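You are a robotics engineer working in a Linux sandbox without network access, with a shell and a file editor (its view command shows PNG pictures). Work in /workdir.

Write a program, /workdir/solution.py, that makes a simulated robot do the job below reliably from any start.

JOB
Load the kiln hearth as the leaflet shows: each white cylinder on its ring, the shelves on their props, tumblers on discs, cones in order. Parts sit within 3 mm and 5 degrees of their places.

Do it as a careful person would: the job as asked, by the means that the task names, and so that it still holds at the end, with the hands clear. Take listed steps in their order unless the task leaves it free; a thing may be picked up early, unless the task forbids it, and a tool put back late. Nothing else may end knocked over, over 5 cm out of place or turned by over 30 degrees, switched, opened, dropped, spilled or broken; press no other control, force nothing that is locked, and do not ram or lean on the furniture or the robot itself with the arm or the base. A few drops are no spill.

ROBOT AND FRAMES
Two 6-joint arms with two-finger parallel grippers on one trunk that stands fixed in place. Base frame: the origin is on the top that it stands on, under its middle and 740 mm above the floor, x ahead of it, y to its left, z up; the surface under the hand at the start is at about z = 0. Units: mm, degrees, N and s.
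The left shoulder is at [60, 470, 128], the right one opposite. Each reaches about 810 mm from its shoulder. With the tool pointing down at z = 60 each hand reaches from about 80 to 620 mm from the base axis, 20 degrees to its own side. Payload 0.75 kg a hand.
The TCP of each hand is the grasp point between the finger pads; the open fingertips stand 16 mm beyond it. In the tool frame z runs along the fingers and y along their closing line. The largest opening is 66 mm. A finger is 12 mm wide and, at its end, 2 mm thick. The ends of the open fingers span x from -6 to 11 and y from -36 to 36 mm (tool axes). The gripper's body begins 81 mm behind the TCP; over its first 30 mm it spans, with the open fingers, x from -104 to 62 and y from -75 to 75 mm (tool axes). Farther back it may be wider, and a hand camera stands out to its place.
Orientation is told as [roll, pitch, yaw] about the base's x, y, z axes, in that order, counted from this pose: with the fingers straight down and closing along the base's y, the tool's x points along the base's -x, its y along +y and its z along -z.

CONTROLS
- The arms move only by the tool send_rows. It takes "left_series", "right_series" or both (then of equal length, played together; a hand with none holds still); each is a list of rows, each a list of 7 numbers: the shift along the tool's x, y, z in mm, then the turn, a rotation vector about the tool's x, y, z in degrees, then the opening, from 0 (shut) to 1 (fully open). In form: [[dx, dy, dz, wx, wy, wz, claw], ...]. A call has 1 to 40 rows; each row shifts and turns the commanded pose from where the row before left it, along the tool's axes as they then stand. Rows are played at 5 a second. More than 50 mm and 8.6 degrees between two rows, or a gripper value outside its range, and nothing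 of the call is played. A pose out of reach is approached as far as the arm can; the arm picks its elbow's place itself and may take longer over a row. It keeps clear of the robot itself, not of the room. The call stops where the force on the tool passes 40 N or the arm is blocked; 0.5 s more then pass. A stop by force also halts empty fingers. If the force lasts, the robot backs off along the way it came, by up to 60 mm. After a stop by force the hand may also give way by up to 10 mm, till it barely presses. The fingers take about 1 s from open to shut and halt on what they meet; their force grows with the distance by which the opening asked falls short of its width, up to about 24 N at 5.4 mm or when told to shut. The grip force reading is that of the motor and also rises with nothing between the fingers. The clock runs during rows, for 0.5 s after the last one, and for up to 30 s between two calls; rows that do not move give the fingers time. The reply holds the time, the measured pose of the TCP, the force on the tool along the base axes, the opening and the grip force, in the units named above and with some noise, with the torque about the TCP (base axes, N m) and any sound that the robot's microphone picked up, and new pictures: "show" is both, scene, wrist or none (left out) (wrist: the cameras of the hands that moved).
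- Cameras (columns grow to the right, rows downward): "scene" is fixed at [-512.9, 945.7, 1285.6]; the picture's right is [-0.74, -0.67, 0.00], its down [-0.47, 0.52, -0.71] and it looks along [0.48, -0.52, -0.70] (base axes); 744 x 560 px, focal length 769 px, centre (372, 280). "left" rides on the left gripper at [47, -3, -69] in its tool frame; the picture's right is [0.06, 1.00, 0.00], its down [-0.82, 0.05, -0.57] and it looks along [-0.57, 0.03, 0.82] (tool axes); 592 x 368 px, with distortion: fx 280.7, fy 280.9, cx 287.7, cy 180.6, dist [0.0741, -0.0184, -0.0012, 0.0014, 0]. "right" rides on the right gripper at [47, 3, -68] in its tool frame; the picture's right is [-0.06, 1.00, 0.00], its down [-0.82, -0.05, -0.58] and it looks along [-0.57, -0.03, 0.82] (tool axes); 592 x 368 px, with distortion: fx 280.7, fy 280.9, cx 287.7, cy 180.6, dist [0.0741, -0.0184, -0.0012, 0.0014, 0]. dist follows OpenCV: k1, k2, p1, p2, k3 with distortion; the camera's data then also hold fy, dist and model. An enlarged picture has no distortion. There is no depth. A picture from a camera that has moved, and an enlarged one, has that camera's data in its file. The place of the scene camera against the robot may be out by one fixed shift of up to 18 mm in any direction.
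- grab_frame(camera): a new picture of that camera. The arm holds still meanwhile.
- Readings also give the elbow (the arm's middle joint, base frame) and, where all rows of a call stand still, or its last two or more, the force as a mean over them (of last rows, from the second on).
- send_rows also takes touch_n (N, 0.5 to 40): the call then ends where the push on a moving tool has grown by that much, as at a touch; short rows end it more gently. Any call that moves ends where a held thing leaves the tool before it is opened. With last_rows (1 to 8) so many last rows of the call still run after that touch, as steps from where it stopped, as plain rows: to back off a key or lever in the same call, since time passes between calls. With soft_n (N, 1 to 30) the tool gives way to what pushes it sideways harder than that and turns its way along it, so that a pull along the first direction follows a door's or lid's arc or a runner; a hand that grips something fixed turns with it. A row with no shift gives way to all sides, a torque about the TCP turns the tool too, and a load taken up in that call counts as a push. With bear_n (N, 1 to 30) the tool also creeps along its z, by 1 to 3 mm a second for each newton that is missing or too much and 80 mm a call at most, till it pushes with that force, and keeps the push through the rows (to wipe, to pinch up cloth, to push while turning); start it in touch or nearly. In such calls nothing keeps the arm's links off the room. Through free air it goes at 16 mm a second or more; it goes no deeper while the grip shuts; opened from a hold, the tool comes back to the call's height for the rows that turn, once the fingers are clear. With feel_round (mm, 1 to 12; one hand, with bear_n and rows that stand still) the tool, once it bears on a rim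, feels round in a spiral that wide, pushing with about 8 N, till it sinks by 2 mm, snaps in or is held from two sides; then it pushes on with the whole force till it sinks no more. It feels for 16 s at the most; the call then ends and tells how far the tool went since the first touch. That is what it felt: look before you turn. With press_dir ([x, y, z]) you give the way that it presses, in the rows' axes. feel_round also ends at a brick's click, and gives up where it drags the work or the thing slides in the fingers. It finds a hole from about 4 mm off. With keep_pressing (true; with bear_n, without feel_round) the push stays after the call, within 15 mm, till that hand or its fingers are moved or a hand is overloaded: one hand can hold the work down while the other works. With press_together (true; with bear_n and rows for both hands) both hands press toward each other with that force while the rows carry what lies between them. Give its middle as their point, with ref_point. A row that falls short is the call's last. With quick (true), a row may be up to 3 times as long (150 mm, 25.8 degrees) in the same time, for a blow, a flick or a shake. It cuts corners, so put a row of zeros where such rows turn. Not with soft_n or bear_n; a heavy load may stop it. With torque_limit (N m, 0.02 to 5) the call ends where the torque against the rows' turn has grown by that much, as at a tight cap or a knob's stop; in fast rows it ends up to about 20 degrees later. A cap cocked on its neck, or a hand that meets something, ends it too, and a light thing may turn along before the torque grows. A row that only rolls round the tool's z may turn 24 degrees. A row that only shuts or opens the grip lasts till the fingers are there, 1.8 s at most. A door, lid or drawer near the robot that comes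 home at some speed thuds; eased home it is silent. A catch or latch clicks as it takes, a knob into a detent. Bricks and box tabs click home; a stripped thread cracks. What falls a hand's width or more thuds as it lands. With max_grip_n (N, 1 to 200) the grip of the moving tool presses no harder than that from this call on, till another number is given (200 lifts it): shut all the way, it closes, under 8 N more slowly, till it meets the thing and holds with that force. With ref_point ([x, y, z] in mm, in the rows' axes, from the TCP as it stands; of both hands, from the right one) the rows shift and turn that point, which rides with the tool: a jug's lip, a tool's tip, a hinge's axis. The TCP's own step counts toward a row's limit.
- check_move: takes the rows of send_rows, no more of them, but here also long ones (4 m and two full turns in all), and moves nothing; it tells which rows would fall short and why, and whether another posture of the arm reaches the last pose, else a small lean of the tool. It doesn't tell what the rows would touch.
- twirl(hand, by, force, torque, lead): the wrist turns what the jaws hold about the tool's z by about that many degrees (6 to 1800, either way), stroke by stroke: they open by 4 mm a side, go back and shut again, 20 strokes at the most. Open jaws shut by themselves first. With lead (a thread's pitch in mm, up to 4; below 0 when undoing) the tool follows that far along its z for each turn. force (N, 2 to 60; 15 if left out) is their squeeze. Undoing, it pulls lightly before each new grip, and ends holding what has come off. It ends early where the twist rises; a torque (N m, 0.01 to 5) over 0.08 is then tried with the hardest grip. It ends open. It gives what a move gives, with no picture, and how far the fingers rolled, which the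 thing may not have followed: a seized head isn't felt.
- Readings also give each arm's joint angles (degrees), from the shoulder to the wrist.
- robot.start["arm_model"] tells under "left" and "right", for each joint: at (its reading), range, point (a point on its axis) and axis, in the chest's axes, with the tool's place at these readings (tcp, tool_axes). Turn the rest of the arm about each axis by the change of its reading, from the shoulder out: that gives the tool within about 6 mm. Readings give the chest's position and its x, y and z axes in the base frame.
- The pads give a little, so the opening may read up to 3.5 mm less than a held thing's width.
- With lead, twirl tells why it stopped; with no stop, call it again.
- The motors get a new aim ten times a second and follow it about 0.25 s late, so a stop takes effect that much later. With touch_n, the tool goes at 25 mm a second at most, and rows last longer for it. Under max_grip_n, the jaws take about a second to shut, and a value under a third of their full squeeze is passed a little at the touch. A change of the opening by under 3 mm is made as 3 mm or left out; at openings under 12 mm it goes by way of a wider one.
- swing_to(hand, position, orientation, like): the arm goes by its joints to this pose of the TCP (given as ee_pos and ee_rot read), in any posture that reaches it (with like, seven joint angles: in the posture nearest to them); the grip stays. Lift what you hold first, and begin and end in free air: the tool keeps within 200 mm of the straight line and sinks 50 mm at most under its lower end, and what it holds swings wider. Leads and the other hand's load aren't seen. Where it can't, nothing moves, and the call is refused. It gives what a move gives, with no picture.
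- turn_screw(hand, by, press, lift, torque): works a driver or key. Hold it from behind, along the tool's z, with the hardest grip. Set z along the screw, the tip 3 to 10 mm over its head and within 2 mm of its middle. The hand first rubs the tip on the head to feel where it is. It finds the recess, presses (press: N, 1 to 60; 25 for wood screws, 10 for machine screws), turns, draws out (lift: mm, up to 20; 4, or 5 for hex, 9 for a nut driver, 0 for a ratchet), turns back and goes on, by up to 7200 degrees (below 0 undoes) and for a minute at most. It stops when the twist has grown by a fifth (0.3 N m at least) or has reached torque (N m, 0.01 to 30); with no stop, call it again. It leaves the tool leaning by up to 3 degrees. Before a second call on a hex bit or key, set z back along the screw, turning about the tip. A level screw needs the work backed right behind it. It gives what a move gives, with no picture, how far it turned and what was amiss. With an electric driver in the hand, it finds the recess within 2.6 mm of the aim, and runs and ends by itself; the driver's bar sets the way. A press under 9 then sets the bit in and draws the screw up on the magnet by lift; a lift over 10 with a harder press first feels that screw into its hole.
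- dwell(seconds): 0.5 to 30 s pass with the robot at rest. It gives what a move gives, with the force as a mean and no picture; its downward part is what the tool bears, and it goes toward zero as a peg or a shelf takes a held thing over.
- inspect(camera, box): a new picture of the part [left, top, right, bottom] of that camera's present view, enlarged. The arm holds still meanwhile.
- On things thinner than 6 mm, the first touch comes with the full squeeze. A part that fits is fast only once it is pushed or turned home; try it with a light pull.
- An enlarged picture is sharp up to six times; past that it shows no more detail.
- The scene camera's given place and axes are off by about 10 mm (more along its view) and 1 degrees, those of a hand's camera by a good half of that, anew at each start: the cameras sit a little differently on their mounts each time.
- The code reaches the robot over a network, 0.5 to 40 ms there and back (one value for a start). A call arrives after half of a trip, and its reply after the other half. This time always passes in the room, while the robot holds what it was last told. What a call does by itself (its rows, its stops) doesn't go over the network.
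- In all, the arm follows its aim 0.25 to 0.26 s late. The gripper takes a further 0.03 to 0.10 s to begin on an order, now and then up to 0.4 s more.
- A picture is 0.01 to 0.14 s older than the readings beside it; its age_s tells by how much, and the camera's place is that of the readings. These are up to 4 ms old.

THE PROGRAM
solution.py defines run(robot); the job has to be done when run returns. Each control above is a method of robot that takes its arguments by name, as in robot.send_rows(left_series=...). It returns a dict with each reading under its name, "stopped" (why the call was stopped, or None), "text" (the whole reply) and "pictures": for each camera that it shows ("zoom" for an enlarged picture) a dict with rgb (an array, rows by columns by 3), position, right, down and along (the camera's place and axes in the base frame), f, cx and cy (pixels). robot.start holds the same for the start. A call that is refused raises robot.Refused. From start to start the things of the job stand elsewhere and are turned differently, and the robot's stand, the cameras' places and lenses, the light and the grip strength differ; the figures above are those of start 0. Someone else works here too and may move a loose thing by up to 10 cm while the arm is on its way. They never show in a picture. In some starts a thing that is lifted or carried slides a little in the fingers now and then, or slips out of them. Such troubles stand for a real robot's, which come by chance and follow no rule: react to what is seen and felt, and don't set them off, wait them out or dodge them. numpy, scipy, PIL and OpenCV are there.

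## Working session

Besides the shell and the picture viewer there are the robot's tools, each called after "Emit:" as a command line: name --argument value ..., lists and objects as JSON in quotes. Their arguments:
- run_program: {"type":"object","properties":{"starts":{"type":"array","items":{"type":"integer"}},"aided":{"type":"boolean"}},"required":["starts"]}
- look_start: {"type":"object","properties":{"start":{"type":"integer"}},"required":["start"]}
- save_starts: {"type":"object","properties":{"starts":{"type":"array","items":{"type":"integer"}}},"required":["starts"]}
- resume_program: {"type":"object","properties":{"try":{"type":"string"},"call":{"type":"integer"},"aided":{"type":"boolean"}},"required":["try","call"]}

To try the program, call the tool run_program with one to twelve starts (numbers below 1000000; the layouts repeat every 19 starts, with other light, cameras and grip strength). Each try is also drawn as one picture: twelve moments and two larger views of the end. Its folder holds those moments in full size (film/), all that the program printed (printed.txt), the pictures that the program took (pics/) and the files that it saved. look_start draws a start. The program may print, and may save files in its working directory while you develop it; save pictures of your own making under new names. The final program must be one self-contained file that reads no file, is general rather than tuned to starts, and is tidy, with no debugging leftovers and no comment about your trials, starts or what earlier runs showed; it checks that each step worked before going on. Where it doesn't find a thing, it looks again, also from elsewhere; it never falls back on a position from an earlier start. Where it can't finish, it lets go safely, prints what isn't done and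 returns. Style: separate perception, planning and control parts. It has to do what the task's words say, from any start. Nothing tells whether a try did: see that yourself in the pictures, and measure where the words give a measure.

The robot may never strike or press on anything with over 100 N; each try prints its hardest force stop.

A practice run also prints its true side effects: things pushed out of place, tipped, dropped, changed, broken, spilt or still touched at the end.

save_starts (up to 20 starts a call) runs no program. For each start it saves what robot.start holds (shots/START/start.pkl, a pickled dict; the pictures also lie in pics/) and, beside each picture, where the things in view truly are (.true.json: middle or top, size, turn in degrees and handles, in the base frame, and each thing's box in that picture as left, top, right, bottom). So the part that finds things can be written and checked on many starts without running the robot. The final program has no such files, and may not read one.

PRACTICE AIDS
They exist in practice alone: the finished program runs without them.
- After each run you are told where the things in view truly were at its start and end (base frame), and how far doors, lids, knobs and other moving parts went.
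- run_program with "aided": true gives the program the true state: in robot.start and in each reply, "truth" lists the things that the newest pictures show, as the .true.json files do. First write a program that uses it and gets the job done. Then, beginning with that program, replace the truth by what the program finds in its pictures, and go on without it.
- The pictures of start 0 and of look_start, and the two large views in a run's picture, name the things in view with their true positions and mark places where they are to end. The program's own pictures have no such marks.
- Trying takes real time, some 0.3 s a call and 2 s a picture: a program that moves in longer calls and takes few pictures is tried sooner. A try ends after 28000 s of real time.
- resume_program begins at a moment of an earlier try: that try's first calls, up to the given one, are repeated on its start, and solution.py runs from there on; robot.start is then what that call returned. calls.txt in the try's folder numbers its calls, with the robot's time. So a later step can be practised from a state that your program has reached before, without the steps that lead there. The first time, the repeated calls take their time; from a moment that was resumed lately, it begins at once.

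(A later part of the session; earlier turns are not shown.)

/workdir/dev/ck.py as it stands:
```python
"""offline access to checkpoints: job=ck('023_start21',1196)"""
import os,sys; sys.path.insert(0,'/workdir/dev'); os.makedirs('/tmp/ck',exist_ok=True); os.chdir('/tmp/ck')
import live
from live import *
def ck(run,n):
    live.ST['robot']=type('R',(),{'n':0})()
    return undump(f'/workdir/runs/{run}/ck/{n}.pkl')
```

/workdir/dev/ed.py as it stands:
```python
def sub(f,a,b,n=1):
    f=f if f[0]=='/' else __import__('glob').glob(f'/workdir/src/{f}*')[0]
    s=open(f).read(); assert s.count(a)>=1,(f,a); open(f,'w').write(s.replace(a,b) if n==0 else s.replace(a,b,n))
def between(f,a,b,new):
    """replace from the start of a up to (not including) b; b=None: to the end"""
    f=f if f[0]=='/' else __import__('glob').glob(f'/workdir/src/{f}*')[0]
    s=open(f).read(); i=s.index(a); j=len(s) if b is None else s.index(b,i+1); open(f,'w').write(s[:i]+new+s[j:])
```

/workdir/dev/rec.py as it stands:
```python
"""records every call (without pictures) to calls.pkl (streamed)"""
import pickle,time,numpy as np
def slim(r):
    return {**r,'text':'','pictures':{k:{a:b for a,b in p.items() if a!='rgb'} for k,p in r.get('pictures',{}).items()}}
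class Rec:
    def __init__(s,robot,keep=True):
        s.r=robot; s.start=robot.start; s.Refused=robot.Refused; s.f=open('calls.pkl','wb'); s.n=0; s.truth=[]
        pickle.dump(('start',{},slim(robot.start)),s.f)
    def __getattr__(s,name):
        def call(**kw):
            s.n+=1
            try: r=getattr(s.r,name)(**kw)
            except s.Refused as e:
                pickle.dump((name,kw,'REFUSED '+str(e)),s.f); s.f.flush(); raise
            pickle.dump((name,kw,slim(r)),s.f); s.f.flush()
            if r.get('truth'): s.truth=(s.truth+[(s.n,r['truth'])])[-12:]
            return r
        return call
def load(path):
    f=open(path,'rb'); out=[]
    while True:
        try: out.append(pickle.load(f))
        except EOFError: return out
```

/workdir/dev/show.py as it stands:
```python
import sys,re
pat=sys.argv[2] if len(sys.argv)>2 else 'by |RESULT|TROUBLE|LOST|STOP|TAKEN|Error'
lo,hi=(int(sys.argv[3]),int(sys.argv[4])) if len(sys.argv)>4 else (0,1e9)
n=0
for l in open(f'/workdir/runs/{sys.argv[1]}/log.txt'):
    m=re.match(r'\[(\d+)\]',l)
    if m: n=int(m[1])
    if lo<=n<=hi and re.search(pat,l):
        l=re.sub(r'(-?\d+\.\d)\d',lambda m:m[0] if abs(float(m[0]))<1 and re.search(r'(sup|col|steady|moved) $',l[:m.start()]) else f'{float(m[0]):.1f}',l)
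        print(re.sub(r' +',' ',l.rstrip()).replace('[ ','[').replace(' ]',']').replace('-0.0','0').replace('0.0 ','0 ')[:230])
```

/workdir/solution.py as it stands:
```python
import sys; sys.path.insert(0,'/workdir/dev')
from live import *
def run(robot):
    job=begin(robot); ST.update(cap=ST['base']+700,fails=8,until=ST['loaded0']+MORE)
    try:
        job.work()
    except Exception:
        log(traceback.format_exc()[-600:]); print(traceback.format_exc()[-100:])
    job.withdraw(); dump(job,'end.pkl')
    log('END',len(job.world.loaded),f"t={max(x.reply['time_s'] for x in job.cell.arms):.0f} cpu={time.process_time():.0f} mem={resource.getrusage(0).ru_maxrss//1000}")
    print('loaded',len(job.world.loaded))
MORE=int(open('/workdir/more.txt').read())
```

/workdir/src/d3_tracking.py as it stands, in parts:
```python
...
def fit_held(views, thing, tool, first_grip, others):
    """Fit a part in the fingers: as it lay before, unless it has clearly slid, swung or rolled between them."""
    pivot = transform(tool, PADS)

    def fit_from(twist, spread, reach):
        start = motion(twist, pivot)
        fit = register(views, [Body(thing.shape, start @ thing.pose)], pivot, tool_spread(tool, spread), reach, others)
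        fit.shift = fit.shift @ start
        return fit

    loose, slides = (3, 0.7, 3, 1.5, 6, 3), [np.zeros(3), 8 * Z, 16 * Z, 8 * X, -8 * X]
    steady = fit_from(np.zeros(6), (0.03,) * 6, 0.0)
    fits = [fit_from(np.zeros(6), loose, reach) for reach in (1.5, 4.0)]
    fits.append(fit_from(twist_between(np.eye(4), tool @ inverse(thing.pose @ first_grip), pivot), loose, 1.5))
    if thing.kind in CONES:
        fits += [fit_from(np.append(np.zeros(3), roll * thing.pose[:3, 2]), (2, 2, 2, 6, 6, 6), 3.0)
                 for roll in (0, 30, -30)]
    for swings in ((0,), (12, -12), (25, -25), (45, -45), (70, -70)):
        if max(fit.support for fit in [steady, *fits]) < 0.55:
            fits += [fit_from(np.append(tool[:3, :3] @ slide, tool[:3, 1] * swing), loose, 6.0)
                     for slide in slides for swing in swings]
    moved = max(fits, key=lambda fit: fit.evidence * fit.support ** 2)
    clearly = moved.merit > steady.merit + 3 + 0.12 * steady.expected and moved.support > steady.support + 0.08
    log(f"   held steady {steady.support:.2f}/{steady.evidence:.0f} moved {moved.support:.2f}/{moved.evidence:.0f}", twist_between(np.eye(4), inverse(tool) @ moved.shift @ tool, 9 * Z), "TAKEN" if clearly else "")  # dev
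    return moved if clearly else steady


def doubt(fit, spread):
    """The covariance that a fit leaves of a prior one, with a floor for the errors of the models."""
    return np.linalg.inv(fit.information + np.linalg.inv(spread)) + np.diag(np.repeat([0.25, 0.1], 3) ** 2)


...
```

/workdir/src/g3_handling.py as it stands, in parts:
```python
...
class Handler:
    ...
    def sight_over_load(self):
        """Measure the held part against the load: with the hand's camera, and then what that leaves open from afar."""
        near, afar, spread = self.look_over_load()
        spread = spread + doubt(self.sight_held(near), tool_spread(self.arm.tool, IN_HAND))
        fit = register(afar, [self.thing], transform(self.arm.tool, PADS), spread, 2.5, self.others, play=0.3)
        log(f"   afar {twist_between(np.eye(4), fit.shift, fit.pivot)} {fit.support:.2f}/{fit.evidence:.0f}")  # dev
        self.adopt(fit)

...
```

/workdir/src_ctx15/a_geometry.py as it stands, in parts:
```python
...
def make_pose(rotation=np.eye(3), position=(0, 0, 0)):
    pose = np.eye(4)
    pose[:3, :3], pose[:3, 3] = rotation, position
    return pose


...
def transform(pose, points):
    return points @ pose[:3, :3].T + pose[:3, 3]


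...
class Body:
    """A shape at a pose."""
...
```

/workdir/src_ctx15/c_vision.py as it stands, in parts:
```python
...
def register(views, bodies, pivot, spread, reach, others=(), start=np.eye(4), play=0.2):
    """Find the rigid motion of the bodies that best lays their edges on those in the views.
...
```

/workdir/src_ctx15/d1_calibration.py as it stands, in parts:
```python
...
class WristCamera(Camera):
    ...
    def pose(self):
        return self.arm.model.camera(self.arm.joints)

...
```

View /workdir/pics/m.png

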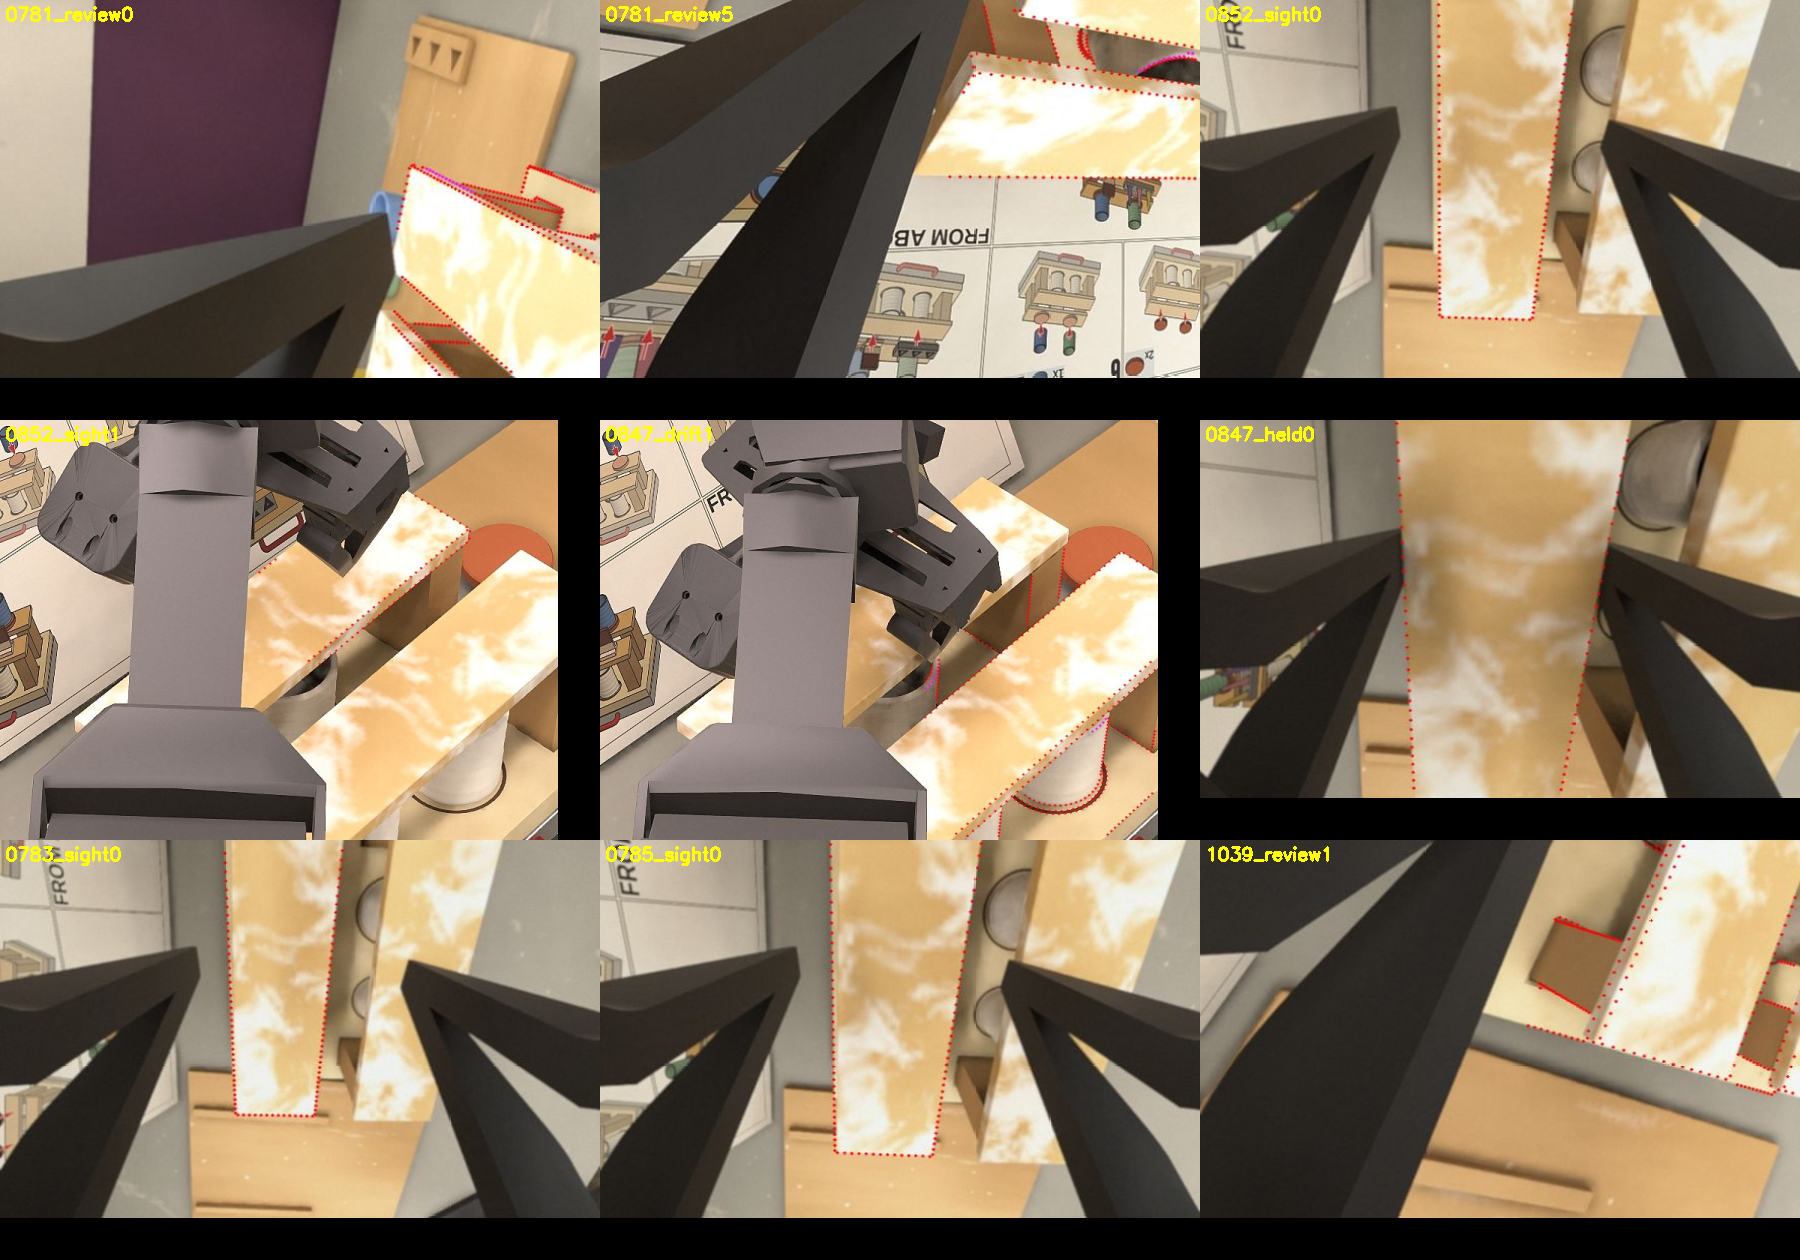

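```bash
cd /workdir/dev; python - <<'EOF'
from ed import *
sub('g3','''        fit = register(afar, [self.thing], transform(self.arm.tool, PADS), spread, 2.5, self.others, play=0.3)
''','''        fit = fit_from_afar(afar, self.thing, transform(self.arm.tool, PADS), spread, self.others)
''')
sub('d3','''def doubt(fit, spread):''','''def fit_from_afar(views, thing, pivot, spread, others):
    """Refine a held part's pose. The hand's camera sees no end of a shelf, so that may be well off lengthwise."""
    best = register(views, [thing], pivot, spread, 2.5, others, play=0.3)
    for slide in (4, -4, 8, -8) if thing.kind is SHELF else ():
        start = make_pose(position=slide * thing.pose[:3, 1])
        fit = register(views, [Body(thing.shape, start @ thing.pose)], pivot, spread, 2.5, others, play=0.3)
        fit.shift = fit.shift @ start
        if fit.merit > best.merit + 2 + abs(slide) and fit.support > best.support + 0.1:
            best = fit
    return best


def doubt(fit, spread):''')
EOF
cd ..; head -3 runs/047_start215/calls.txt; tail -2 runs/047_start215/calls.txt; ls runs/047_start215/ck; echo /workdir/runs/047_start215/ck/817.pkl >> resume.txt
```

```text
1 0.8 s swing_to
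2 1.5 s swing_to
3 4.7 s send_rows
1092 1178.8 s inspect
1093 1184.0 s send_rows
1039.pkl
719.pkl
781.pkl
817.pkl
852.pkl
887.pkl
921.pkl
954.pkl
988.pkl
```

Emit:
resume_program --try "047_start215" --call 817

```text
start 215: the program ran to its end; ended at 950 s after 48 calls; force stops 0; side effects: none; picture: runs/050_start215/film.png
truly, at the start (base frame, mm): kiln hearth middle [354.0, 44.0, 23.0], turned -87.0 degrees; shelf prop middle [220.0, 424.0, 47.0], turned -172.0 degrees; shelf prop middle [160.0, 278.0, 38.0], turned 140.0 degrees; shelf prop middle [177.0, 163.0, 38.0], turned -87.0 degrees; shelf prop middle [670.0, 405.0, 38.0], turned 99.0 degrees; narrow porcelain cylinder middle [634.0, -298.0, 30.0], turned 93.0 degrees; medium porcelain cylinder middle [290.0, -350.0, 36.0], turned -3.0 degrees; wide porcelain cylinder middle [368.0, -363.0, 33.0], turned -122.0 degrees; kiln shelf middle [462.0, 325.0, 22.0], turned -90.0 degrees; firing disc middle [288.0, -196.0, 13.0], turned -90.0 degrees; dipped tumbler middle [459.0, -318.0, 35.0], turned -91.0 degrees; kiln shelf middle [372.0, 325.0, 22.0], turned -90.0 degrees; firing disc middle [429.0, -150.0, 13.0], turned -43.0 degrees; dipped tumbler middle [382.0, -262.0, 35.0], turned -90.0 degrees; cone plaque middle [500.0, -482.0, 7.0], turned -28.0 degrees; witness cone middle [103.0, -167.0, 30.0], turned 152.0 degrees
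truly, at the end (base frame, mm): kiln hearth middle [354.0, 44.0, 23.0], turned -87.0 degrees; shelf prop middle [417.0, -46.0, 79.0], turned -87.0 degrees; shelf prop middle [332.0, -51.0, 79.0], turned -86.0 degrees; shelf prop middle [407.0, 141.0, 79.0], turned 93.0 degrees; shelf prop middle [321.0, 135.0, 79.0], turned -87.0 degrees; narrow porcelain cylinder middle [324.0, 81.0, 76.0], turned 142.0 degrees; medium porcelain cylinder middle [328.0, 8.0, 73.0], turned -7.0 degrees; wide porcelain cylinder middle [412.0, 48.0, 70.0], turned 105.0 degrees; kiln shelf middle [326.0, 41.0, 121.0], turned 94.0 degrees; firing disc middle [109.0, -271.0, 4.0], turned -156.0 degrees; dipped tumbler middle [459.0, -318.0, 35.0], turned -91.0 degrees; kiln shelf middle [412.0, 47.0, 121.0], turned -86.0 degrees; firing disc middle [429.0, -150.0, 13.0], turned -43.0 degrees; dipped tumbler middle [382.0, -262.0, 35.0], turned -90.0 degrees; cone plaque middle [500.0, -482.0, 7.0], turned -28.0 degrees; witness cone middle [574.0, -313.0, 30.0], turned 2.0 degrees
                                              ^^^^^^^^^^^^^^^^^^^^^^^^^^^^^^
RuntimeError: dev done

loaded 9
```

```bash
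cd /workdir; python dev/show.py 050_start215 '' 817 900 | grep -v settled | cut -c1-170 | head -40
```

```text
[817] CHECKPOINT t=901 cpu=1 mem=129
[817] rear shelf: shelf at [412.1 53.2 121.] by left tilt 15 skew 0 cost 1.7 final True to [412.9 47.9 121.]
[819] sight [0 -0.5 1.7 0 0 -0.2] sup 0.84 ev 106
[821] sight [1.9 -4.0 3.6 0 -0. 0.1] sup 0.81 ev 96
[825] sight [-1.0 -0.2 -4.2 -0.1 0 0.1] sup 0.72 ev 49
[828] at grasp [-0.2 -0.6 -0.8 0.2 0.2 0.1]
[829] gap 57.7 of 58.0 [0 -0.4 -0.6 0.3 0.1 0.1]
[830] closed [-0. 0.1 0 0 0.2 0.0] sup 0.82 ev 50
[832] held steady 0.79/48 moved 0.80/49 [0 0. 0 0. -0.1 0]
[835] drift [0.9 0.1 0.9 -0.2 0.2 -0.1] sup 0.90 ev 92 scene [-0.2 0.1 0.5] 0.8/353
[835] held steady 0.80/49 moved 0.80/49 [0 0. 0 0. 0 0]
[835] afar [0. 5.3 0.7 0 -0.2 -0.2] 0.7/58
[839] drift [-1.2 0.8 -1.5 -0.1 -0.2 0.0] sup 0.80 ev 152 scene [-0.1 0 0.6] 0.8/255
[839] held steady 0.48/30 moved 0.82/52 [-0.2 0.3 0.6 0 -0.1 -0.2] TAKEN
[839] afar [-1.0 0.2 -0.8 0.2 -0.3 -0.1] 0.7/38
[845] lowered [0.4 -0.3 3.7] [-0.3 -0.2 1.3 0 0 0.1] [7.4 -9.4 0.9]
[848] drift [-0.4 0 0.2 -0.1 -0.1 0.0] sup 0.80 ev 153 scene [-0.1 0 0.6] 0.8/227
[848] held steady 0.10/6 moved 0.80/49 [5.5 -1.0 0.7 -0.4 0.1 -0.2] TAKEN
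[848] afar [-1.2 5.3 -0.7 0.2 -0.5 -0.1] 0.7/35
[848] at goal [0.1 -0.5 1.3 0.1 0 0]
[853] drift [1.4 0.1 0.6 0 0.4 0.1] sup 0.80 ev 535 scene [-0.1 0 0.6] 0.8/219
[853] sight [-0.1 -0.2 0.3 -0.1 0 0.1] sup 0.67 ev 137
[853] RESULT rear shelf 0.2 mm 0.1 deg
[865] check narrow cylinder 0.4 sup 0.79/30
[865] check wide cylinder 0.1 sup 0.66/94
[865] check medium cylinder 0.4 sup 0.72/46
[865] check rear right prop 0.3 sup 0.79/106
[865] check front right prop 0.1 sup 0.86/62
[865] check rear left prop 0.6 sup 0.79/50
[865] check front left prop 0.3 sup 0.95/63
[865] check rear shelf 0.4 sup 0.61/403
[865] check front shelf 0.6 sup 0.65/467
[865] Traceback (most recent call last):
 File "solution.py", line 6, in run
 job.work()
 ~~~~~~~~^^
 File "/workdir/src/h_job.py", line 92, in work
 self.advance(self.open_slots[0])
 ~~~~~~~~~~~~^^^^^^^^^^^^^^^^^^^^
 File "/workdir/src/h_job.py", line 63, in advance
```

```bash
cd /workdir/dev; python - <<'EOF'
from ed import *
sub('d3','''    moved = max(fits, key=lambda fit: fit.evidence * fit.support ** 2)
''','''    moved = max(fits, key=lambda fit: fit.evidence * fit.support ** 2
                / (100 + np.linalg.norm(transform(fit.shift, pivot) - pivot)))
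''')
EOF
cd ..; cat dev/full_stub.py; cp dev/full_stub.py solution.py
```

```text
import sys; sys.path.insert(0,'/workdir/dev')
from live import *
def run(robot):
    job=begin(robot)
    try:
        if job.world.table is None: job.prepare()
        job.work()
    except Exception:
        log(traceback.format_exc()); print(traceback.format_exc()[-200:])
    job.withdraw(); dump(job,'end.pkl')
    log('END',len(job.world.loaded),f"t={max(x.reply['time_s'] for x in job.cell.arms):.0f} cpu={time.process_time():.0f} mem={resource.getrusage(0).ru_maxrss//1000}")
    print('loaded',len(job.world.loaded))
```

Emit:
run_program --starts '[322,338,324,328,316,321]'

```text
start 322: the program ran to its end; ended at 1256 s after 1029 calls; force stops 0; side effects: none; picture: runs/051_start322/film.png
truly, at the start (base frame, mm): kiln hearth middle [361.0, 38.0, 23.0], turned -88.0 degrees; shelf prop middle [288.0, 403.0, 47.0], turned 37.0 degrees; shelf prop middle [239.0, 539.0, 38.0], turned -16.0 degrees; shelf prop middle [278.0, 210.0, 47.0], turned 117.0 degrees; shelf prop middle [171.0, 288.0, 38.0], turned -133.0 degrees; narrow porcelain cylinder middle [178.0, -205.0, 30.0], turned -2.0 degrees; medium porcelain cylinder middle [254.0, -141.0, 36.0], turned -117.0 degrees; wide porcelain cylinder middle [469.0, -156.0, 33.0], turned -18.0 degrees; kiln shelf middle [462.0, 325.0, 22.0], turned -90.0 degrees; firing disc middle [75.0, -253.0, 4.0], turned -136.0 degrees; dipped tumbler middle [464.0, -259.0, 35.0], turned 118.0 degrees; kiln shelf middle [372.0, 325.0, 22.0], turned -90.0 degrees; firing disc middle [263.0, -415.0, 9.0], turned -165.0 degrees; dipped tumbler middle [382.0, -262.0, 35.0], turned -90.0 degrees; cone plaque middle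 [360.0, -478.0, 7.0], turned 118.0 degrees; witness cone middle [273.0, -349.0, 39.0], turned -33.0 degrees
truly, at the end (base frame, mm): kiln hearth middle [361.0, 38.0, 23.0], turned -88.0 degrees; shelf prop middle [423.0, -53.0, 79.0], turned 92.0 degrees; shelf prop middle [330.0, 132.0, 79.0], turned -88.0 degrees; shelf prop middle [338.0, -57.0, 79.0], turned -88.0 degrees; shelf prop middle [415.0, 135.0, 79.0], turned 92.0 degrees; narrow porcelain cylinder middle [332.0, 76.0, 76.0], turned -45.0 degrees; medium porcelain cylinder middle [335.0, 4.0, 73.0], turned -174.0 degrees; wide porcelain cylinder middle [419.0, 42.0, 70.0], turned -15.0 degrees; kiln shelf middle [334.0, 36.0, 121.0], turned -87.0 degrees; firing disc middle [416.0, 96.0, 130.0], turned 107.0 degrees; dipped tumbler middle [417.0, 96.0, 160.0], turned 81.0 degrees; kiln shelf middle [420.0, 40.0, 121.0], turned -87.0 degrees; firing disc middle [421.0, -15.0, 130.0], turned 14.0 degrees; dipped tumbler middle [422.0, -14.0, 160.0], turned -139.0 degrees; cone plaque middle [331.0, 77.0, 133.0], turned -87.0 degrees; witness cone middle [329.0, 114.0, 161.0], turned 33.0 degrees
loaded 18

start 338: the program ran to its end; ended at 1390 s after 1194 calls; force stops 0; side effects: none; picture: runs/051_start338/film.png
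truly, at the start (base frame, mm): kiln hearth middle [325.0, 43.0, 23.0], turned -90.0 degrees; shelf prop middle [293.0, 446.0, 47.0], turned -63.0 degrees; shelf prop middle [159.0, 281.0, 38.0], turned -17.0 degrees; shelf prop middle [227.0, 517.0, 38.0], turned -48.0 degrees; shelf prop middle [262.0, 255.0, 47.0], turned 39.0 degrees; narrow porcelain cylinder middle [633.0, -401.0, 30.0], turned 141.0 degrees; medium porcelain cylinder middle [421.0, -337.0, 36.0], turned 114.0 degrees; wide porcelain cylinder middle [641.0, -291.0, 24.0], turned 166.0 degrees; kiln shelf middle [462.0, 325.0, 22.0], turned -90.0 degrees; firing disc middle [81.0, -189.0, 4.0], turned 58.0 degrees; dipped tumbler middle [283.0, -152.0, 35.0], turned 57.0 degrees; kiln shelf middle [372.0, 325.0, 22.0], turned -90.0 degrees; firing disc middle [521.0, -482.0, 4.0], turned 0.0 degrees; dipped tumbler middle [382.0, -262.0, 35.0], turned -90.0 degrees; cone plaque middle [303.0, -292.0, 16.0], turned -90.0 degrees; witness cone middle [346.0, -389.0, 39.0], turned 58.0 degrees
truly, at the end (base frame, mm): kiln hearth middle [325.0, 43.0, 23.0], turned -90.0 degrees; shelf prop middle [382.0, -51.0, 79.0], turned -90.0 degrees; shelf prop middle [384.0, 137.0, 79.0], turned 90.0 degrees; shelf prop middle [298.0, 137.0, 79.0], turned -90.0 degrees; shelf prop middle [297.0, -51.0, 79.0], turned 90.0 degrees; narrow porcelain cylinder middle [298.0, 83.0, 76.0], turned -166.0 degrees; medium porcelain cylinder middle [297.0, 9.0, 73.0], turned 126.0 degrees; wide porcelain cylinder middle [383.0, 42.0, 70.0], turned -146.0 degrees; kiln shelf middle [297.0, 42.0, 121.0], turned 89.0 degrees; firing disc middle [383.0, -13.0, 130.0], turned -7.0 degrees; dipped tumbler middle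 [384.0, 98.0, 160.0], turned -66.0 degrees; kiln shelf middle [384.0, 41.0, 121.0], turned -90.0 degrees; firing disc middle [384.0, 96.0, 130.0], turned 105.0 degrees; dipped tumbler middle [384.0, -13.0, 160.0], turned 6.0 degrees; cone plaque middle [299.0, 82.0, 133.0], turned -91.0 degrees; witness cone middle [298.0, 118.0, 161.0], turned 29.0 degrees
loaded 18

start 324: the program ran to its end; ended at 1128 s after 986 calls; force stops 0; side effects: none; picture: runs/051_start324/film.png
truly, at the start (base frame, mm): kiln hearth middle [280.0, -113.0, 23.0], turned -93.0 degrees; shelf prop middle [249.0, 270.0, 47.0], turned -126.0 degrees; shelf prop middle [102.0, 160.0, 38.0], turned -15.0 degrees; shelf prop middle [181.0, 171.0, 47.0], turned -72.0 degrees; shelf prop middle [94.0, 255.0, 38.0], turned 10.0 degrees; narrow porcelain cylinder middle [109.0, -598.0, 30.0], turned -173.0 degrees; medium porcelain cylinder middle [592.0, -568.0, 27.0], turned 4.0 degrees; wide porcelain cylinder middle [255.0, -451.0, 33.0], turned 5.0 degrees; kiln shelf middle [412.0, 175.0, 22.0], turned -90.0 degrees; firing disc middle [62.0, -321.0, 4.0], turned -156.0 degrees; dipped tumbler middle [344.0, -351.0, 35.0], turned -169.0 degrees; kiln shelf middle [322.0, 175.0, 22.0], turned -90.0 degrees; firing disc middle [501.0, -464.0, 4.0], turned 176.0 degrees; dipped tumbler middle [332.0, -412.0, 35.0], turned -90.0 degrees; cone plaque middle [253.0, -347.0, 16.0], turned -66.0 degrees; witness cone middle [361.0, -587.0, 2.0], turned -175.0 degrees
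truly, at the end (base frame, mm): kiln hearth middle [280.0, -113.0, 23.0], turned -93.0 degrees; shelf prop middle [247.0, -205.0, 79.0], turned -93.0 degrees; shelf prop middle [257.0, -17.0, 79.0], turned 88.0 degrees; shelf prop middle [334.0, -209.0, 79.0], turned -93.0 degrees; shelf prop middle [344.0, -23.0, 79.0], turned 87.0 degrees; narrow porcelain cylinder middle [254.0, -70.0, 76.0], turned 160.0 degrees; medium porcelain cylinder middle [249.0, -144.0, 73.0], turned 131.0 degrees; wide porcelain cylinder middle [338.0, -115.0, 70.0], turned -62.0 degrees; kiln shelf middle [338.0, -116.0, 121.0], turned -93.0 degrees; firing disc middle [335.0, -171.0, 130.0], turned -104.0 degrees; dipped tumbler middle [341.0, -61.0, 160.0], turned -21.0 degrees; kiln shelf middle [254.0, -112.0, 121.0], turned -93.0 degrees; firing disc middle [341.0, -61.0, 130.0], turned 150.0 degrees; dipped tumbler middle [335.0, -171.0, 160.0], turned 17.0 degrees; cone plaque middle [255.0, -70.0, 133.0], turned -93.0 degrees; witness cone middle [260.0, -36.0, 161.0], turned -93.0 degrees
loaded 18

start 328: the program ran to its end; ended at 1483 s after 1267 calls; force stops 0; side effects: none; picture: runs/051_start328/film.png
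truly, at the start (base frame, mm): kiln hearth middle [340.0, 27.0, 23.0], turned -92.0 degrees; shelf prop middle [168.0, 243.0, 13.0], turned -117.0 degrees; shelf prop middle [272.0, 420.0, 47.0], turned 76.0 degrees; shelf prop middle [199.0, 537.0, 38.0], turned 162.0 degrees; shelf prop middle [298.0, 225.0, 47.0], turned 4.0 degrees; narrow porcelain cylinder middle [163.0, -167.0, 18.0], turned 88.0 degrees; medium porcelain cylinder middle [638.0, -260.0, 27.0], turned -88.0 degrees; wide porcelain cylinder middle [390.0, -154.0, 33.0], turned 0.0 degrees; kiln shelf middle [462.0, 325.0, 22.0], turned -90.0 degrees; firing disc middle [288.0, -216.0, 13.0], turned 31.0 degrees; dipped tumbler middle [567.0, -251.0, 26.0], turned -62.0 degrees; kiln shelf middle [372.0, 325.0, 22.0], turned -90.0 degrees; firing disc middle [442.0, -352.0, 13.0], turned 57.0 degrees; dipped tumbler middle [382.0, -262.0, 35.0], turned -90.0 degrees; cone plaque middle [96.0, -194.0, 7.0], turned -119.0 degrees; witness cone middle [411.0, -207.0, 39.0], turned 145.0 degrees
truly, at the end (base frame, mm): kiln hearth middle [340.0, 27.0, 23.0], turned -92.0 degrees; shelf prop middle [316.0, 122.0, 79.0], turned 88.0 degrees; shelf prop middle [395.0, -69.0, 79.0], turned 88.0 degrees; shelf prop middle [401.0, 118.0, 79.0], turned 88.0 degrees; shelf prop middle [310.0, -67.0, 79.0], turned 88.0 degrees; medium porcelain cylinder middle [310.0, -6.0, 73.0], turned -31.0 degrees; wide porcelain cylinder middle [398.0, 25.0, 70.0], turned -28.0 degrees; kiln shelf middle [312.0, 28.0, 121.0], turned -92.0 degrees; firing disc middle [400.0, 80.0, 130.0], turned -21.0 degrees; dipped tumbler middle [399.0, 81.0, 160.0], turned -89.0 degrees; kiln shelf middle [398.0, 25.0,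 121.0], turned -92.0 degrees; firing disc middle [396.0, -31.0, 130.0], turned -160.0 degrees; dipped tumbler middle [396.0, -31.0, 160.0], turned -20.0 degrees; cone plaque middle [313.0, 68.0, 133.0], turned -92.0 degrees; witness cone middle [313.0, 101.0, 161.0], turned 148.0 degrees; witness cone middle [312.0, 66.0, 161.0], turned 148.0 degrees
loaded 18

start 316: the program ran to its end; ended at 1180 s after 1028 calls; force stops 0; side effects: none; picture: runs/051_start316/film.png
truly, at the start (base frame, mm): kiln hearth middle [341.0, 12.0, 23.0], turned -91.0 degrees; shelf prop middle [263.0, 452.0, 47.0], turned -45.0 degrees; shelf prop middle [281.0, 296.0, 47.0], turned 73.0 degrees; shelf prop middle [165.0, 154.0, 38.0], turned 52.0 degrees; shelf prop middle [161.0, 369.0, 38.0], turned -140.0 degrees; narrow porcelain cylinder middle [405.0, -358.0, 39.0], turned -171.0 degrees; medium porcelain cylinder middle [443.0, -238.0, 36.0], turned 168.0 degrees; wide porcelain cylinder middle [562.0, -410.0, 24.0], turned 110.0 degrees; kiln shelf middle [462.0, 325.0, 22.0], turned -90.0 degrees; firing disc middle [524.0, -260.0, 9.0], turned -96.0 degrees; dipped tumbler middle [196.0, -249.0, 30.0], turned 104.0 degrees; kiln shelf middle [372.0, 325.0, 22.0], turned -90.0 degrees; firing disc middle [283.0, -189.0, 13.0], turned -9.0 degrees; dipped tumbler middle [382.0, -262.0, 35.0], turned -90.0 degrees; cone plaque middle [92.0, -244.0, 7.0], turned -83.0 degrees; witness cone middle [170.0, -175.0, 2.0], turned 103.0 degrees
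truly, at the end (base frame, mm): 
loaded 18

start 321: the program ran to its end; ended at 1351 s after 1123 calls; force stops 0; side effects: none; picture: runs/051_start321/film.png
truly, at the start (base frame, mm): kiln hearth middle [367.0, -66.0, 23.0], turned -93.0 degrees; shelf prop middle [291.0, 233.0, 47.0], turned 117.0 degrees; shelf prop middle [300.0, 156.0, 47.0], turned 27.0 degrees; shelf prop middle [155.0, 307.0, 38.0], turned 151.0 degrees; shelf prop middle [163.0, 69.0, 38.0], turned -32.0 degrees; narrow porcelain cylinder middle [447.0, -560.0, 30.0], turned -48.0 degrees; medium porcelain cylinder middle [220.0, -557.0, 27.0], turned 178.0 degrees; wide porcelain cylinder middle [114.0, -281.0, 24.0], turned 116.0 degrees; kiln shelf middle [462.0, 225.0, 22.0], turned -90.0 degrees; firing disc middle [567.0, -470.0, 4.0], turned 78.0 degrees; dipped tumbler middle [192.0, -389.0, 30.0], turned 172.0 degrees; kiln shelf middle [372.0, 225.0, 22.0], turned -90.0 degrees; firing disc middle [440.0, -272.0, 13.0], turned -155.0 degrees; dipped tumbler middle [382.0, -362.0, 35.0], turned -90.0 degrees; cone plaque middle [268.0, -266.0, 16.0], turned 116.0 degrees; witness cone middle [586.0, -333.0, 30.0], turned -45.0 degrees
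truly, at the end (base frame, mm): kiln hearth middle [367.0, -66.0, 23.0], turned -93.0 degrees; shelf prop middle [334.0, -159.0, 79.0], turned 86.0 degrees; shelf prop middle [430.0, 25.0, 79.0], turned -93.0 degrees; shelf prop middle [344.0, 29.0, 79.0], turned -94.0 degrees; shelf prop middle [420.0, -163.0, 79.0], turned -93.0 degrees; narrow porcelain cylinder middle [341.0, -25.0, 76.0], turned 79.0 degrees; medium porcelain cylinder middle [337.0, -98.0, 73.0], turned 132.0 degrees; wide porcelain cylinder middle [425.0, -70.0, 70.0], turned 38.0 degrees; kiln shelf middle [426.0, -70.0, 121.0], turned -94.0 degrees; firing disc middle [423.0, -124.0, 130.0], turned 127.0 degrees; dipped tumbler middle [428.0, -15.0, 160.0], turned 54.0 degrees; kiln shelf middle [341.0, -65.0, 121.0], turned -94.0 degrees; firing disc middle [429.0, -15.0, 130.0], turned -172.0 degrees; dipped tumbler middle [424.0, -124.0, 160.0], turned -103.0 degrees; cone plaque middle [343.0, -25.0, 133.0], turned -94.0 degrees; witness cone middle [348.0, 8.0, 161.0], turned -93.0 degrees
loaded 18
```

```bash
cd /workdir; cat dev/sum.py | head -30; N=1500 python dev/sum.py 051; cat dev/ev.py | head -20
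```

```text
import sys,re,glob
for d in sorted(sum((glob.glob(f'/workdir/runs/{a}*') for a in sys.argv[1:]),[])):
    out=[];n=0
    try: L=open(d+'/log.txt').read().split('\n')
    except: continue
    for l in L:
        m=re.match(r'\[(\d+)\] ?(.*)',l)
        if not m:
            if 'Error' in l or 'lib.Trouble' in l: out.append('!! '+l[:100])
            continue
        n,t=m[1],m[2]
        ab=lambda s:''.join(w[0] for w in s.split()[:-1])+s.split()[-1][:4]
        if q:=re.match(r'(.*?): (.*?) at (\[.*?\]) by (\w+) tilt (\d+) skew (\S+) cost (\S+) final (\w+) to (.*)',t):
            own=q[1].endswith(q[2]); 
            out.append(f'|{n} {ab(q[1])}'+('' if own else f'[{ab(q[2])}]')+f' {q[4][0].upper()}{q[5]}'+(f's{q[6]}' if q[6]!='0' else '')+(f' c{float(q[7]):.0f}' if float(q[7])>12 else '')+('' if q[8]=='True' else ' relay'))
        elif q:=re.match(r'RESULT .*? (\S+) mm (\S+) deg',t): out.append(f'={q[1]}/{q[2]}')
        elif re.match(r'TROUBLE|FAULT|END|NOTE',t): out.append(f'<{n} '+re.sub(r'the |TROUBLE |; the comm.*|stopped in row \d+ \(\w+ hand\): ','',t)[:70]+'>')
        elif t.startswith('   at goal'): out.append('.')
    s=' '.join(out).replace(' . =','='); print(d.split('/')[-1],s[:int(__import__('os').environ.get('N',1500))],'\n')
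051_start316 |124 ncyli R20 <140 right arm stopped: held thing left tool> |160 ncyli R41=0.8/0.0 |198 wcyli R20=0.5/0.0 |236 mcyli R10=0.6/0.0 |274 rrprop L40=0.9/0.2 |311 frprop L30 <325 left arm stopped: held thing left tool> |353 frprop L20=0.8/0.0 |394 rlprop L20=1.0/0.0 |432 flprop L40=0.9/0.1 |480 rshel L20 <496 left arm stopped: held thing left tool> |524 rshel L15=0.7/0.2 |560 fshel L5=0.6/0.2 |603 ldisc R30=1.4/0.0 |640 rdisc R1=0.6/0.0 |676 gtumb R24=1.4/0.0 |716 btumb R20=0.8/0.0 |754 plaq R21s-7 c13=1.4/0.1 |793 tile R10=0.5/0.0 |843 ycone R11 c38 relay . |872 ycone R43 c18=0.2/0.5 |925 pcone R30=0.2/1.0 |969 pcone R20=0.3/0.1 <1028 END 18 t=1180 cpu=160 mem=515> 

051_start321 |125 ncyli R10=0.4/0.0 |161 wcyli R10=0.5/0.0 |200 mcyli R10=1.3/0.0 |235 rrprop R30=0.6/0.1 |273 frprop L10 relay . |303 frprop R20=0.8/0.3 |345 rlprop L20=0.5/0.2 |388 flprop L10=0.6/0.5 |435 rshel L40=0.3/0.2 |468 fshel L25=1.2/0.2 |514 ldisc R20=0.6/0.0 |554 rdisc R10=0.6/0.0 |591 gtumb R16=1.7/0.0 |634 btumb R10 <648 right arm stopped: held thing left tool> |664 btumb R10=0.8/0.0 |703 plaq R0=1.4/0.1 |743 tile R10=2.5/0.1 |778 tile R10=2.1/0.0 |821 ycone R20=0.3/1.1 |865 pcone R20=0.2/0.8 |916 pcone R1 c42 relay . |942 pcone R43 c24 relay <953 right arm stopped: held thing left tool> |969 pcone R10 c43 relay . |993 pcone R43 c25 relay . |1018 pcone R10=0.2/0.6 <1087 FAULT plaque 0.89> |1087 plaq R10 =1.7/0.1 <1123 END 18 t=1351 cpu=167 mem=446> 

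051_start322 |136 ncyli R30=1.3/0.0 |178 wcyli R30=0.8/0.0 |219 mcyli R10=0.7/0.0 |258 rrprop L40=0.7/0.0 |298 frprop L20=0.3/0.0 |339 rlprop L10=0.8/0.0 |379 flprop L10 <381 there is no room for that grasp on prop> |382 flprop L21s7 c12 .=0.9/0.2 |461 rshel L20=0.7/0.0 |500 fshel L5=0.2/0.2 |547 ldisc R40=1.6/0.0 |589 rdisc R10=0.9/0.0 |636 gtumb R50=0.7/0.0 |679 btumb R30=0.5/0.0 |721 plaq R30=1.6/0.0 |770 tile R10=0.6/0.0 |822 ycone R40=0.4/1.8 |866 pcone R40=0.4/1.6 |919 pcone R30=0.6/0.5 <988 FAULT plaque 1.83> |988 plaq L0 =1.2/0.6 <1029 END 18 t=1256 cpu=157 mem=412> 

051_start324 |122 ncyli R40=1.2/0.0 |159 wcyli R10=0.6/0.0 |202 mcyli R10=1.4/0.0 |250 rrprop R40=0.8/0.1 |290 frprop L10 relay . |320 frprop R20=0.7/0.3 |360 rlprop L20=1.1/0.0 |398 flprop L30=0.4/0.7 |458 rshel L40=0.7/0.1 |501 fshel L25=1.5/0.0 |572 ldisc R10=0.5/0.0 |611 rdisc R32=0.8/0.0 |647 gtumb R10=0.3/0.0 |686 btumb R10=0.7/0.0 |724 plaq R0=1.4/0.0 |761 tile R0=1.6/0.1 |811 ycone R1 c38 relay . |840 ycone R44 c18=0.4/1.6 |885 pcone R0=0.1/0.2 |931 pcone R20=0.4/0.3 <986 END 18 t=1128 cpu=157 mem=432> 

051_start328 |213 ncyli R15 c18 relay . |244 ncyli R40=0.5/0.0 |278 wcyli R20=0.5/0.0 |313 mcyli R20=0.6/0.0 |355 rrprop L30=0.6/0.1 |391 frprop L20=0.7/0.1 |430 rlprop L20 <442 left arm has no free way> . |456 rlprop L0=0.4/0.0 |492 flprop L9 c17 relay . |517 flprop L40=0.8/0.3 |568 rshel L15=0.2/0.3 |604 fshel L5=0.5/0.3 |657 ldisc R34=0.8/0.0 |705 rdisc R20=0.9/0.0 |752 gtumb R40=1.1/0.0 |792 btumb R20=0.6/0.0 |827 plaq R17s-14 c28 relay . |854 plaq R30=1.6/0.3 |891 tile R10=0.8/0.3 |947 ycone R40 .=0.3/0.1 |1017 pcone R30=0.1/0.6 |1060 pcone R30 c25 relay <1080 purple cone was pushed aside> |1096 pcone R30 c20 relay <1110 purple cone was pushed aside> |1126 pcone R30 c22 relay <1144 purple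 cone was pushed aside> |1160 pcone R10 c43 relay . |1185 pcone R43 c25 relay . |1209 pcone R20=0.2/0.7 <1267 END 18 t=1483 cpu=252 mem=647> 

051_start338 |220 ncyli R20=0.2/0.0 |263 wcyli R20=0.2/0.0 |300 mcyli R10=0.6/0.0 |343 rrprop L30=0.4/0.1 |385 frprop L20 <401 left arm stopped: held thing left tool> |435 frprop L20=0.3/0.0 |476 rlprop L10=1.3/0.1 |514 flprop L10 <528 left arm stopped: held thing left tool> |548 flprop L39=0.7/0.5 |598 rshel L10=1.1/0.0 |637 fshel L0=0.4/0.2 <697 FAULT front shelf 0.87> |697 fshel L0=1.0/0.2 |741 ldisc R40=2.2/0.0 |780 ldisc L10=1.2/0.0 |817 rdisc R30=1.3/0.0 |853 gtumb R40=0.9/0.0 |892 btumb R20=0.9/0.0 |931 plaq R30 <938 plaque is not where it should be> |954 plaq R20=1.8/0.1 |991 tile R3=0.8/0.1 |1043 ycone R40=0.4/1.5 |1088 pcone R30=0.4/0.2 |1135 pcone R20=0.6/0.5 <1194 END 18 t=1390 cpu=315 mem=680> 

"""true errors at the end of aided runs"""
from ck import *
import rec,glob
live.ST['robot']=type('R',(),{'n':0})()
NAME={PROP:'prop',SHELF:'kiln shelf',DISC:'disc',PLAQUE:'plaque',TILE:'tile',GREEN:'tumbler',BLUE:'tumbler',WIDE:'wide',MEDIUM:'medium',NARROW:'narrow',**{c:'witness' for c in CONES}}
for d in sorted(sum((glob.glob(f'/workdir/runs/{a}*') for a in sys.argv[1:]),[])):
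    try: job=undump(d+'/end.pkl')
    except Exception as e: print(d,e); continue
    w=job.world; C=rec.load(d+'/calls.pkl'); T=[]
    for c in C[-16:]:
        t=c[2].get('truth') if isinstance(c[2],dict) else None
        if t: T+=t['things'] if isinstance(t,dict) else t
    if not T: print(d,'no truth'); continue
    h=[t for t in T if 'hearth' in t['name']][-1]
    H=flat_pose(*h['centre'][:2],0,yaw_of(w.hearth.pose))@make_pose(position=15*X)
    P={}
    for s,p in w.loaded.items():
        c=[t for t in T if NAME[s.kind] in t['name']]
        t=min(c[::-1],key=lambda t:np.linalg.norm(t['centre']-(H@s.pose)[:3,3]),default=None)
        if t is None or np.linalg.norm(t['centre']-(H@s.pose)[:3,3])>14: continue
```

```bash
cd /workdir; python dev/show.py 051_start322 '' 822 1029 | grep -E "plaque|lowered|at goal|RESULT|cone|in the way|witness" | cut -c1-150; python dev/show.py 051_start321 '' 821 1123 | grep -E "plaque|lowered|at goal|RESULT|in the way" | cut -c1-150
```

```text
[822] check plaque 0.5 sup 0.86/517
[822] yellow cone: yellow cone at [504.7 -460.7 30.] by right tilt 40 skew 0 cost 8.7 final True to [332.8 109.6 161.]
[839] witness left
[842] plaque [0 -0.1 -0. 0. -0. -0.] 0.9/57
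[846] plaque [0 0 -0. 0. 0. 0.1] 0.9/43
[850] plaque [-0.6 0.1 0 0. -0. 1.0] 0.8/35
[857] lowered [-0.5 -1.1 8.9] [0 0.1 1.2 0 0.1 0] [2.3 4.8 1.5]
[860] plaque [-0.5 0.1 0 0. 0. 0.7] 0.8/40
[860] at goal [-0.7 -1.5 1.5 -0.3 -0.3 -0.2]
[865] plaque [0 -0. 0 0. 0. 0.1] 0.9/160
[866] RESULT yellow cone 0.4 mm 1.8 deg
[866] pink cone: pink cone at [273.3 -351.6 39.] by right tilt 40 skew 0 cost 4.4 final True to [333.1 75.6 161.0]
[870] near purple cone 0.0/0 [-0. 0. 0.] 0.9/88 [0 -1.2 0.3]
[889] witness left
[892] plaque [-0.5 -0.5 0 0. -0. -0.6] 0.8/51
[896] plaque [0 0 0 -0. -0. 0] 0.8/46
[900] plaque [0.1 0 0 -0. 0. 0.0] 0.8/53
[910] lowered [-0.5 -0.5 12.9] [0.2 -0.6 0.2 -0.1 0 -0.3] [-4.3 -8.9 -4.4]
[913] plaque [-0.1 0 0 -0. -0. 0.2] 0.7/60
[913] at goal [0.1 -0.5 0.5 -0.5 0.7 -0.3]
[918] plaque [0 -0.1 -0. -0. 0. -0.1] 0.8/143
[919] RESULT pink cone 0.4 mm 1.6 deg
[919] purple cone: purple cone at [317.0 -201.7 39.] by right tilt 30 skew 0 cost 2.9 final True to [334.8 41.1 160.9]
[935] witness left
[938] plaque [-0.4 0.2 0 -0. 0. -0.2] 0.8/69
[942] plaque [0 0 0 0. -0. 0.0] 0.8/52
[946] plaque [0 0 0 -0. 0. -0.2] 0.8/48
[954] lowered [0.1 -0.7 11.] [0.6 0.4 -0.1 -0.1 0 0.0] [1.9 2.3 3.]
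[957] plaque [0 0.1 0. 0. 0. -0.1] 0.8/43
[957] at goal [0.6 0.8 0.4 -0.5 0.5 -0.3]
[962] plaque [0 0 0 -0. 0. 0] 0.8/151
[963] RESULT purple cone 0.6 mm 0.5 deg
[976] check plaque 1.8 sup 0.86/351
[976] check yellow cone 0.1 sup 0.72/180
[976] check pink cone 0.1 sup 0.68/148
[976] check purple cone 0.1 sup 0.80/168
[988] check plaque 1.8 sup 0.82/308
[988] FAULT plaque 1.8
[988] plaque: plaque at [331.5 74.1 133.] by left tilt 0 skew 0 cost 5.8 final True to [334.7 75.6 133.]
[1010] lowered [-0.1 -0.3 3.3] [2. -1.8 2.7 -0.5 -0.4 0] [6.4 -9.9 3.]
[1012] lowered [-0. 0.2 2.9] [-0.3 -0.4 -0.5 -0.1 -0.1 0.1] [0.8 -1.4 -0.2]
[1017] RESULT plaque 1.2 mm 0.6 deg
[1029] check plaque 0.5 sup 0.83/338
[1029] check yellow cone 0.1 sup 0.69/152
[1029] check pink cone 0.1 sup 0.68/113
[1029] check purple cone 0.1 sup 0.75/168
[821] check plaque 0.6 sup 0.84/491
[841] plaque [0. -0. 0. 0. 0. -0.] 1.0/2
[845] plaque [0. 0. 0. 0. 0. 0.] 0.0/0
[849] plaque [-0.7 0 -0. -0. -0. 0.3] 1.0/2
[856] lowered [0.1 0 12.4] [-0.2 0.3 1.2 0.2 0 0.2] [1.1 2.6 -0.8]
[859] plaque [0.2 0 0. 0. 0. -0.1] 0.9/8
[859] at goal [-0.6 0.1 3.2 -0.9 -0.7 0.3]
[864] plaque [0.1 0.1 0 0. 0. 0.0] 0.8/89
[865] RESULT yellow cone 0.3 mm 1.1 deg
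[888] plaque [0. 0. 0. 0. 0. 0.] 0.0/0
[892] plaque [0. 0. 0. 0. 0. 0.] 0.0/0
[896] plaque [0 -0.1 -0. -0. 0. 0] 0.8/5
[907] lowered [0.2 -0.4 11.6] [0.1 0.1 0.6 0 -0.1 0] [-6. -8.7 -6.1]
[910] plaque [0.1 -0.7 0. -0. -0. 0.1] 0.9/20
[910] at goal [-0.2 0.5 1.8 0.1 -0.1 -0.1]
[915] plaque [0.1 0 0 0 -0. 0] 0.7/142
[916] RESULT pink cone 0.2 mm 0.8 deg
[938] lowered [-0.1 0 2.5] [-0.7 0 0.2 -0.1 -0.1 0.0] [-4.5 -0.1 -2.6]
[939] at goal [-0.5 -0.1 0.2 -0.1 -0.1 -0.]
[989] lowered [-0.1 0.4 1.9] [-0.3 -0.4 0.8 -0.1 0 -0.2] [0.8 -0.4 -0.2]
[990] at goal [0 -1.0 1.0 -0.2 -0. -0.2]
[1014] lowered [1.0 0.5 2.8] [-0.1 0.4 1.5 0.1 -0.2 -0.2] [1.8 -1. 0.2]
[1015] at goal [-0.5 0.1 1.2 0.1 -0.1 -0.2]
[1036] plaque [-0.1 0. 0. 0. -0. 0.0] 0.9/1
[1040] plaque [0.2 0 -0. -0. 0. 0] 0.9/1
[1044] plaque [0.1 -0. 0. 0. -0. -0.2] 0.8/23
[1053] lowered [0.4 -0.1 12.3] [-0.4 0.2 1.1 0.1 -0.1 -0.1] [5.7 6.8 5.4]
[1056] plaque [0 0. -0. -0. 0. 0.4] 0.9/23
[1056] at goal [-0.3 0.1 1.1 -0.2 0.1 -0.4]
[1061] plaque [0.1 0 0. 0. -0. -0.2] 0.8/117
[1062] RESULT purple cone 0.2 mm 0.6 deg
[1075] check plaque 0.8 sup 0.83/326
[1087] check plaque 0.9 sup 0.83/392
[1087] FAULT plaque 0.9
[1087] plaque: plaque at [343.2 -24.9 133.] by right tilt 10 skew 0 cost 4.9 final True to [342.1 -23.9 133.]
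[1105] lowered [0.3 0.1 3.0] [0.1 -0.1 0.8 -0.1 -0.1 0.0] [-2.1 -3.1 -3.1]
[1110] RESULT plaque 1.7 mm 0.1 deg
[1123] check plaque 0.7 sup 0.69/296
```

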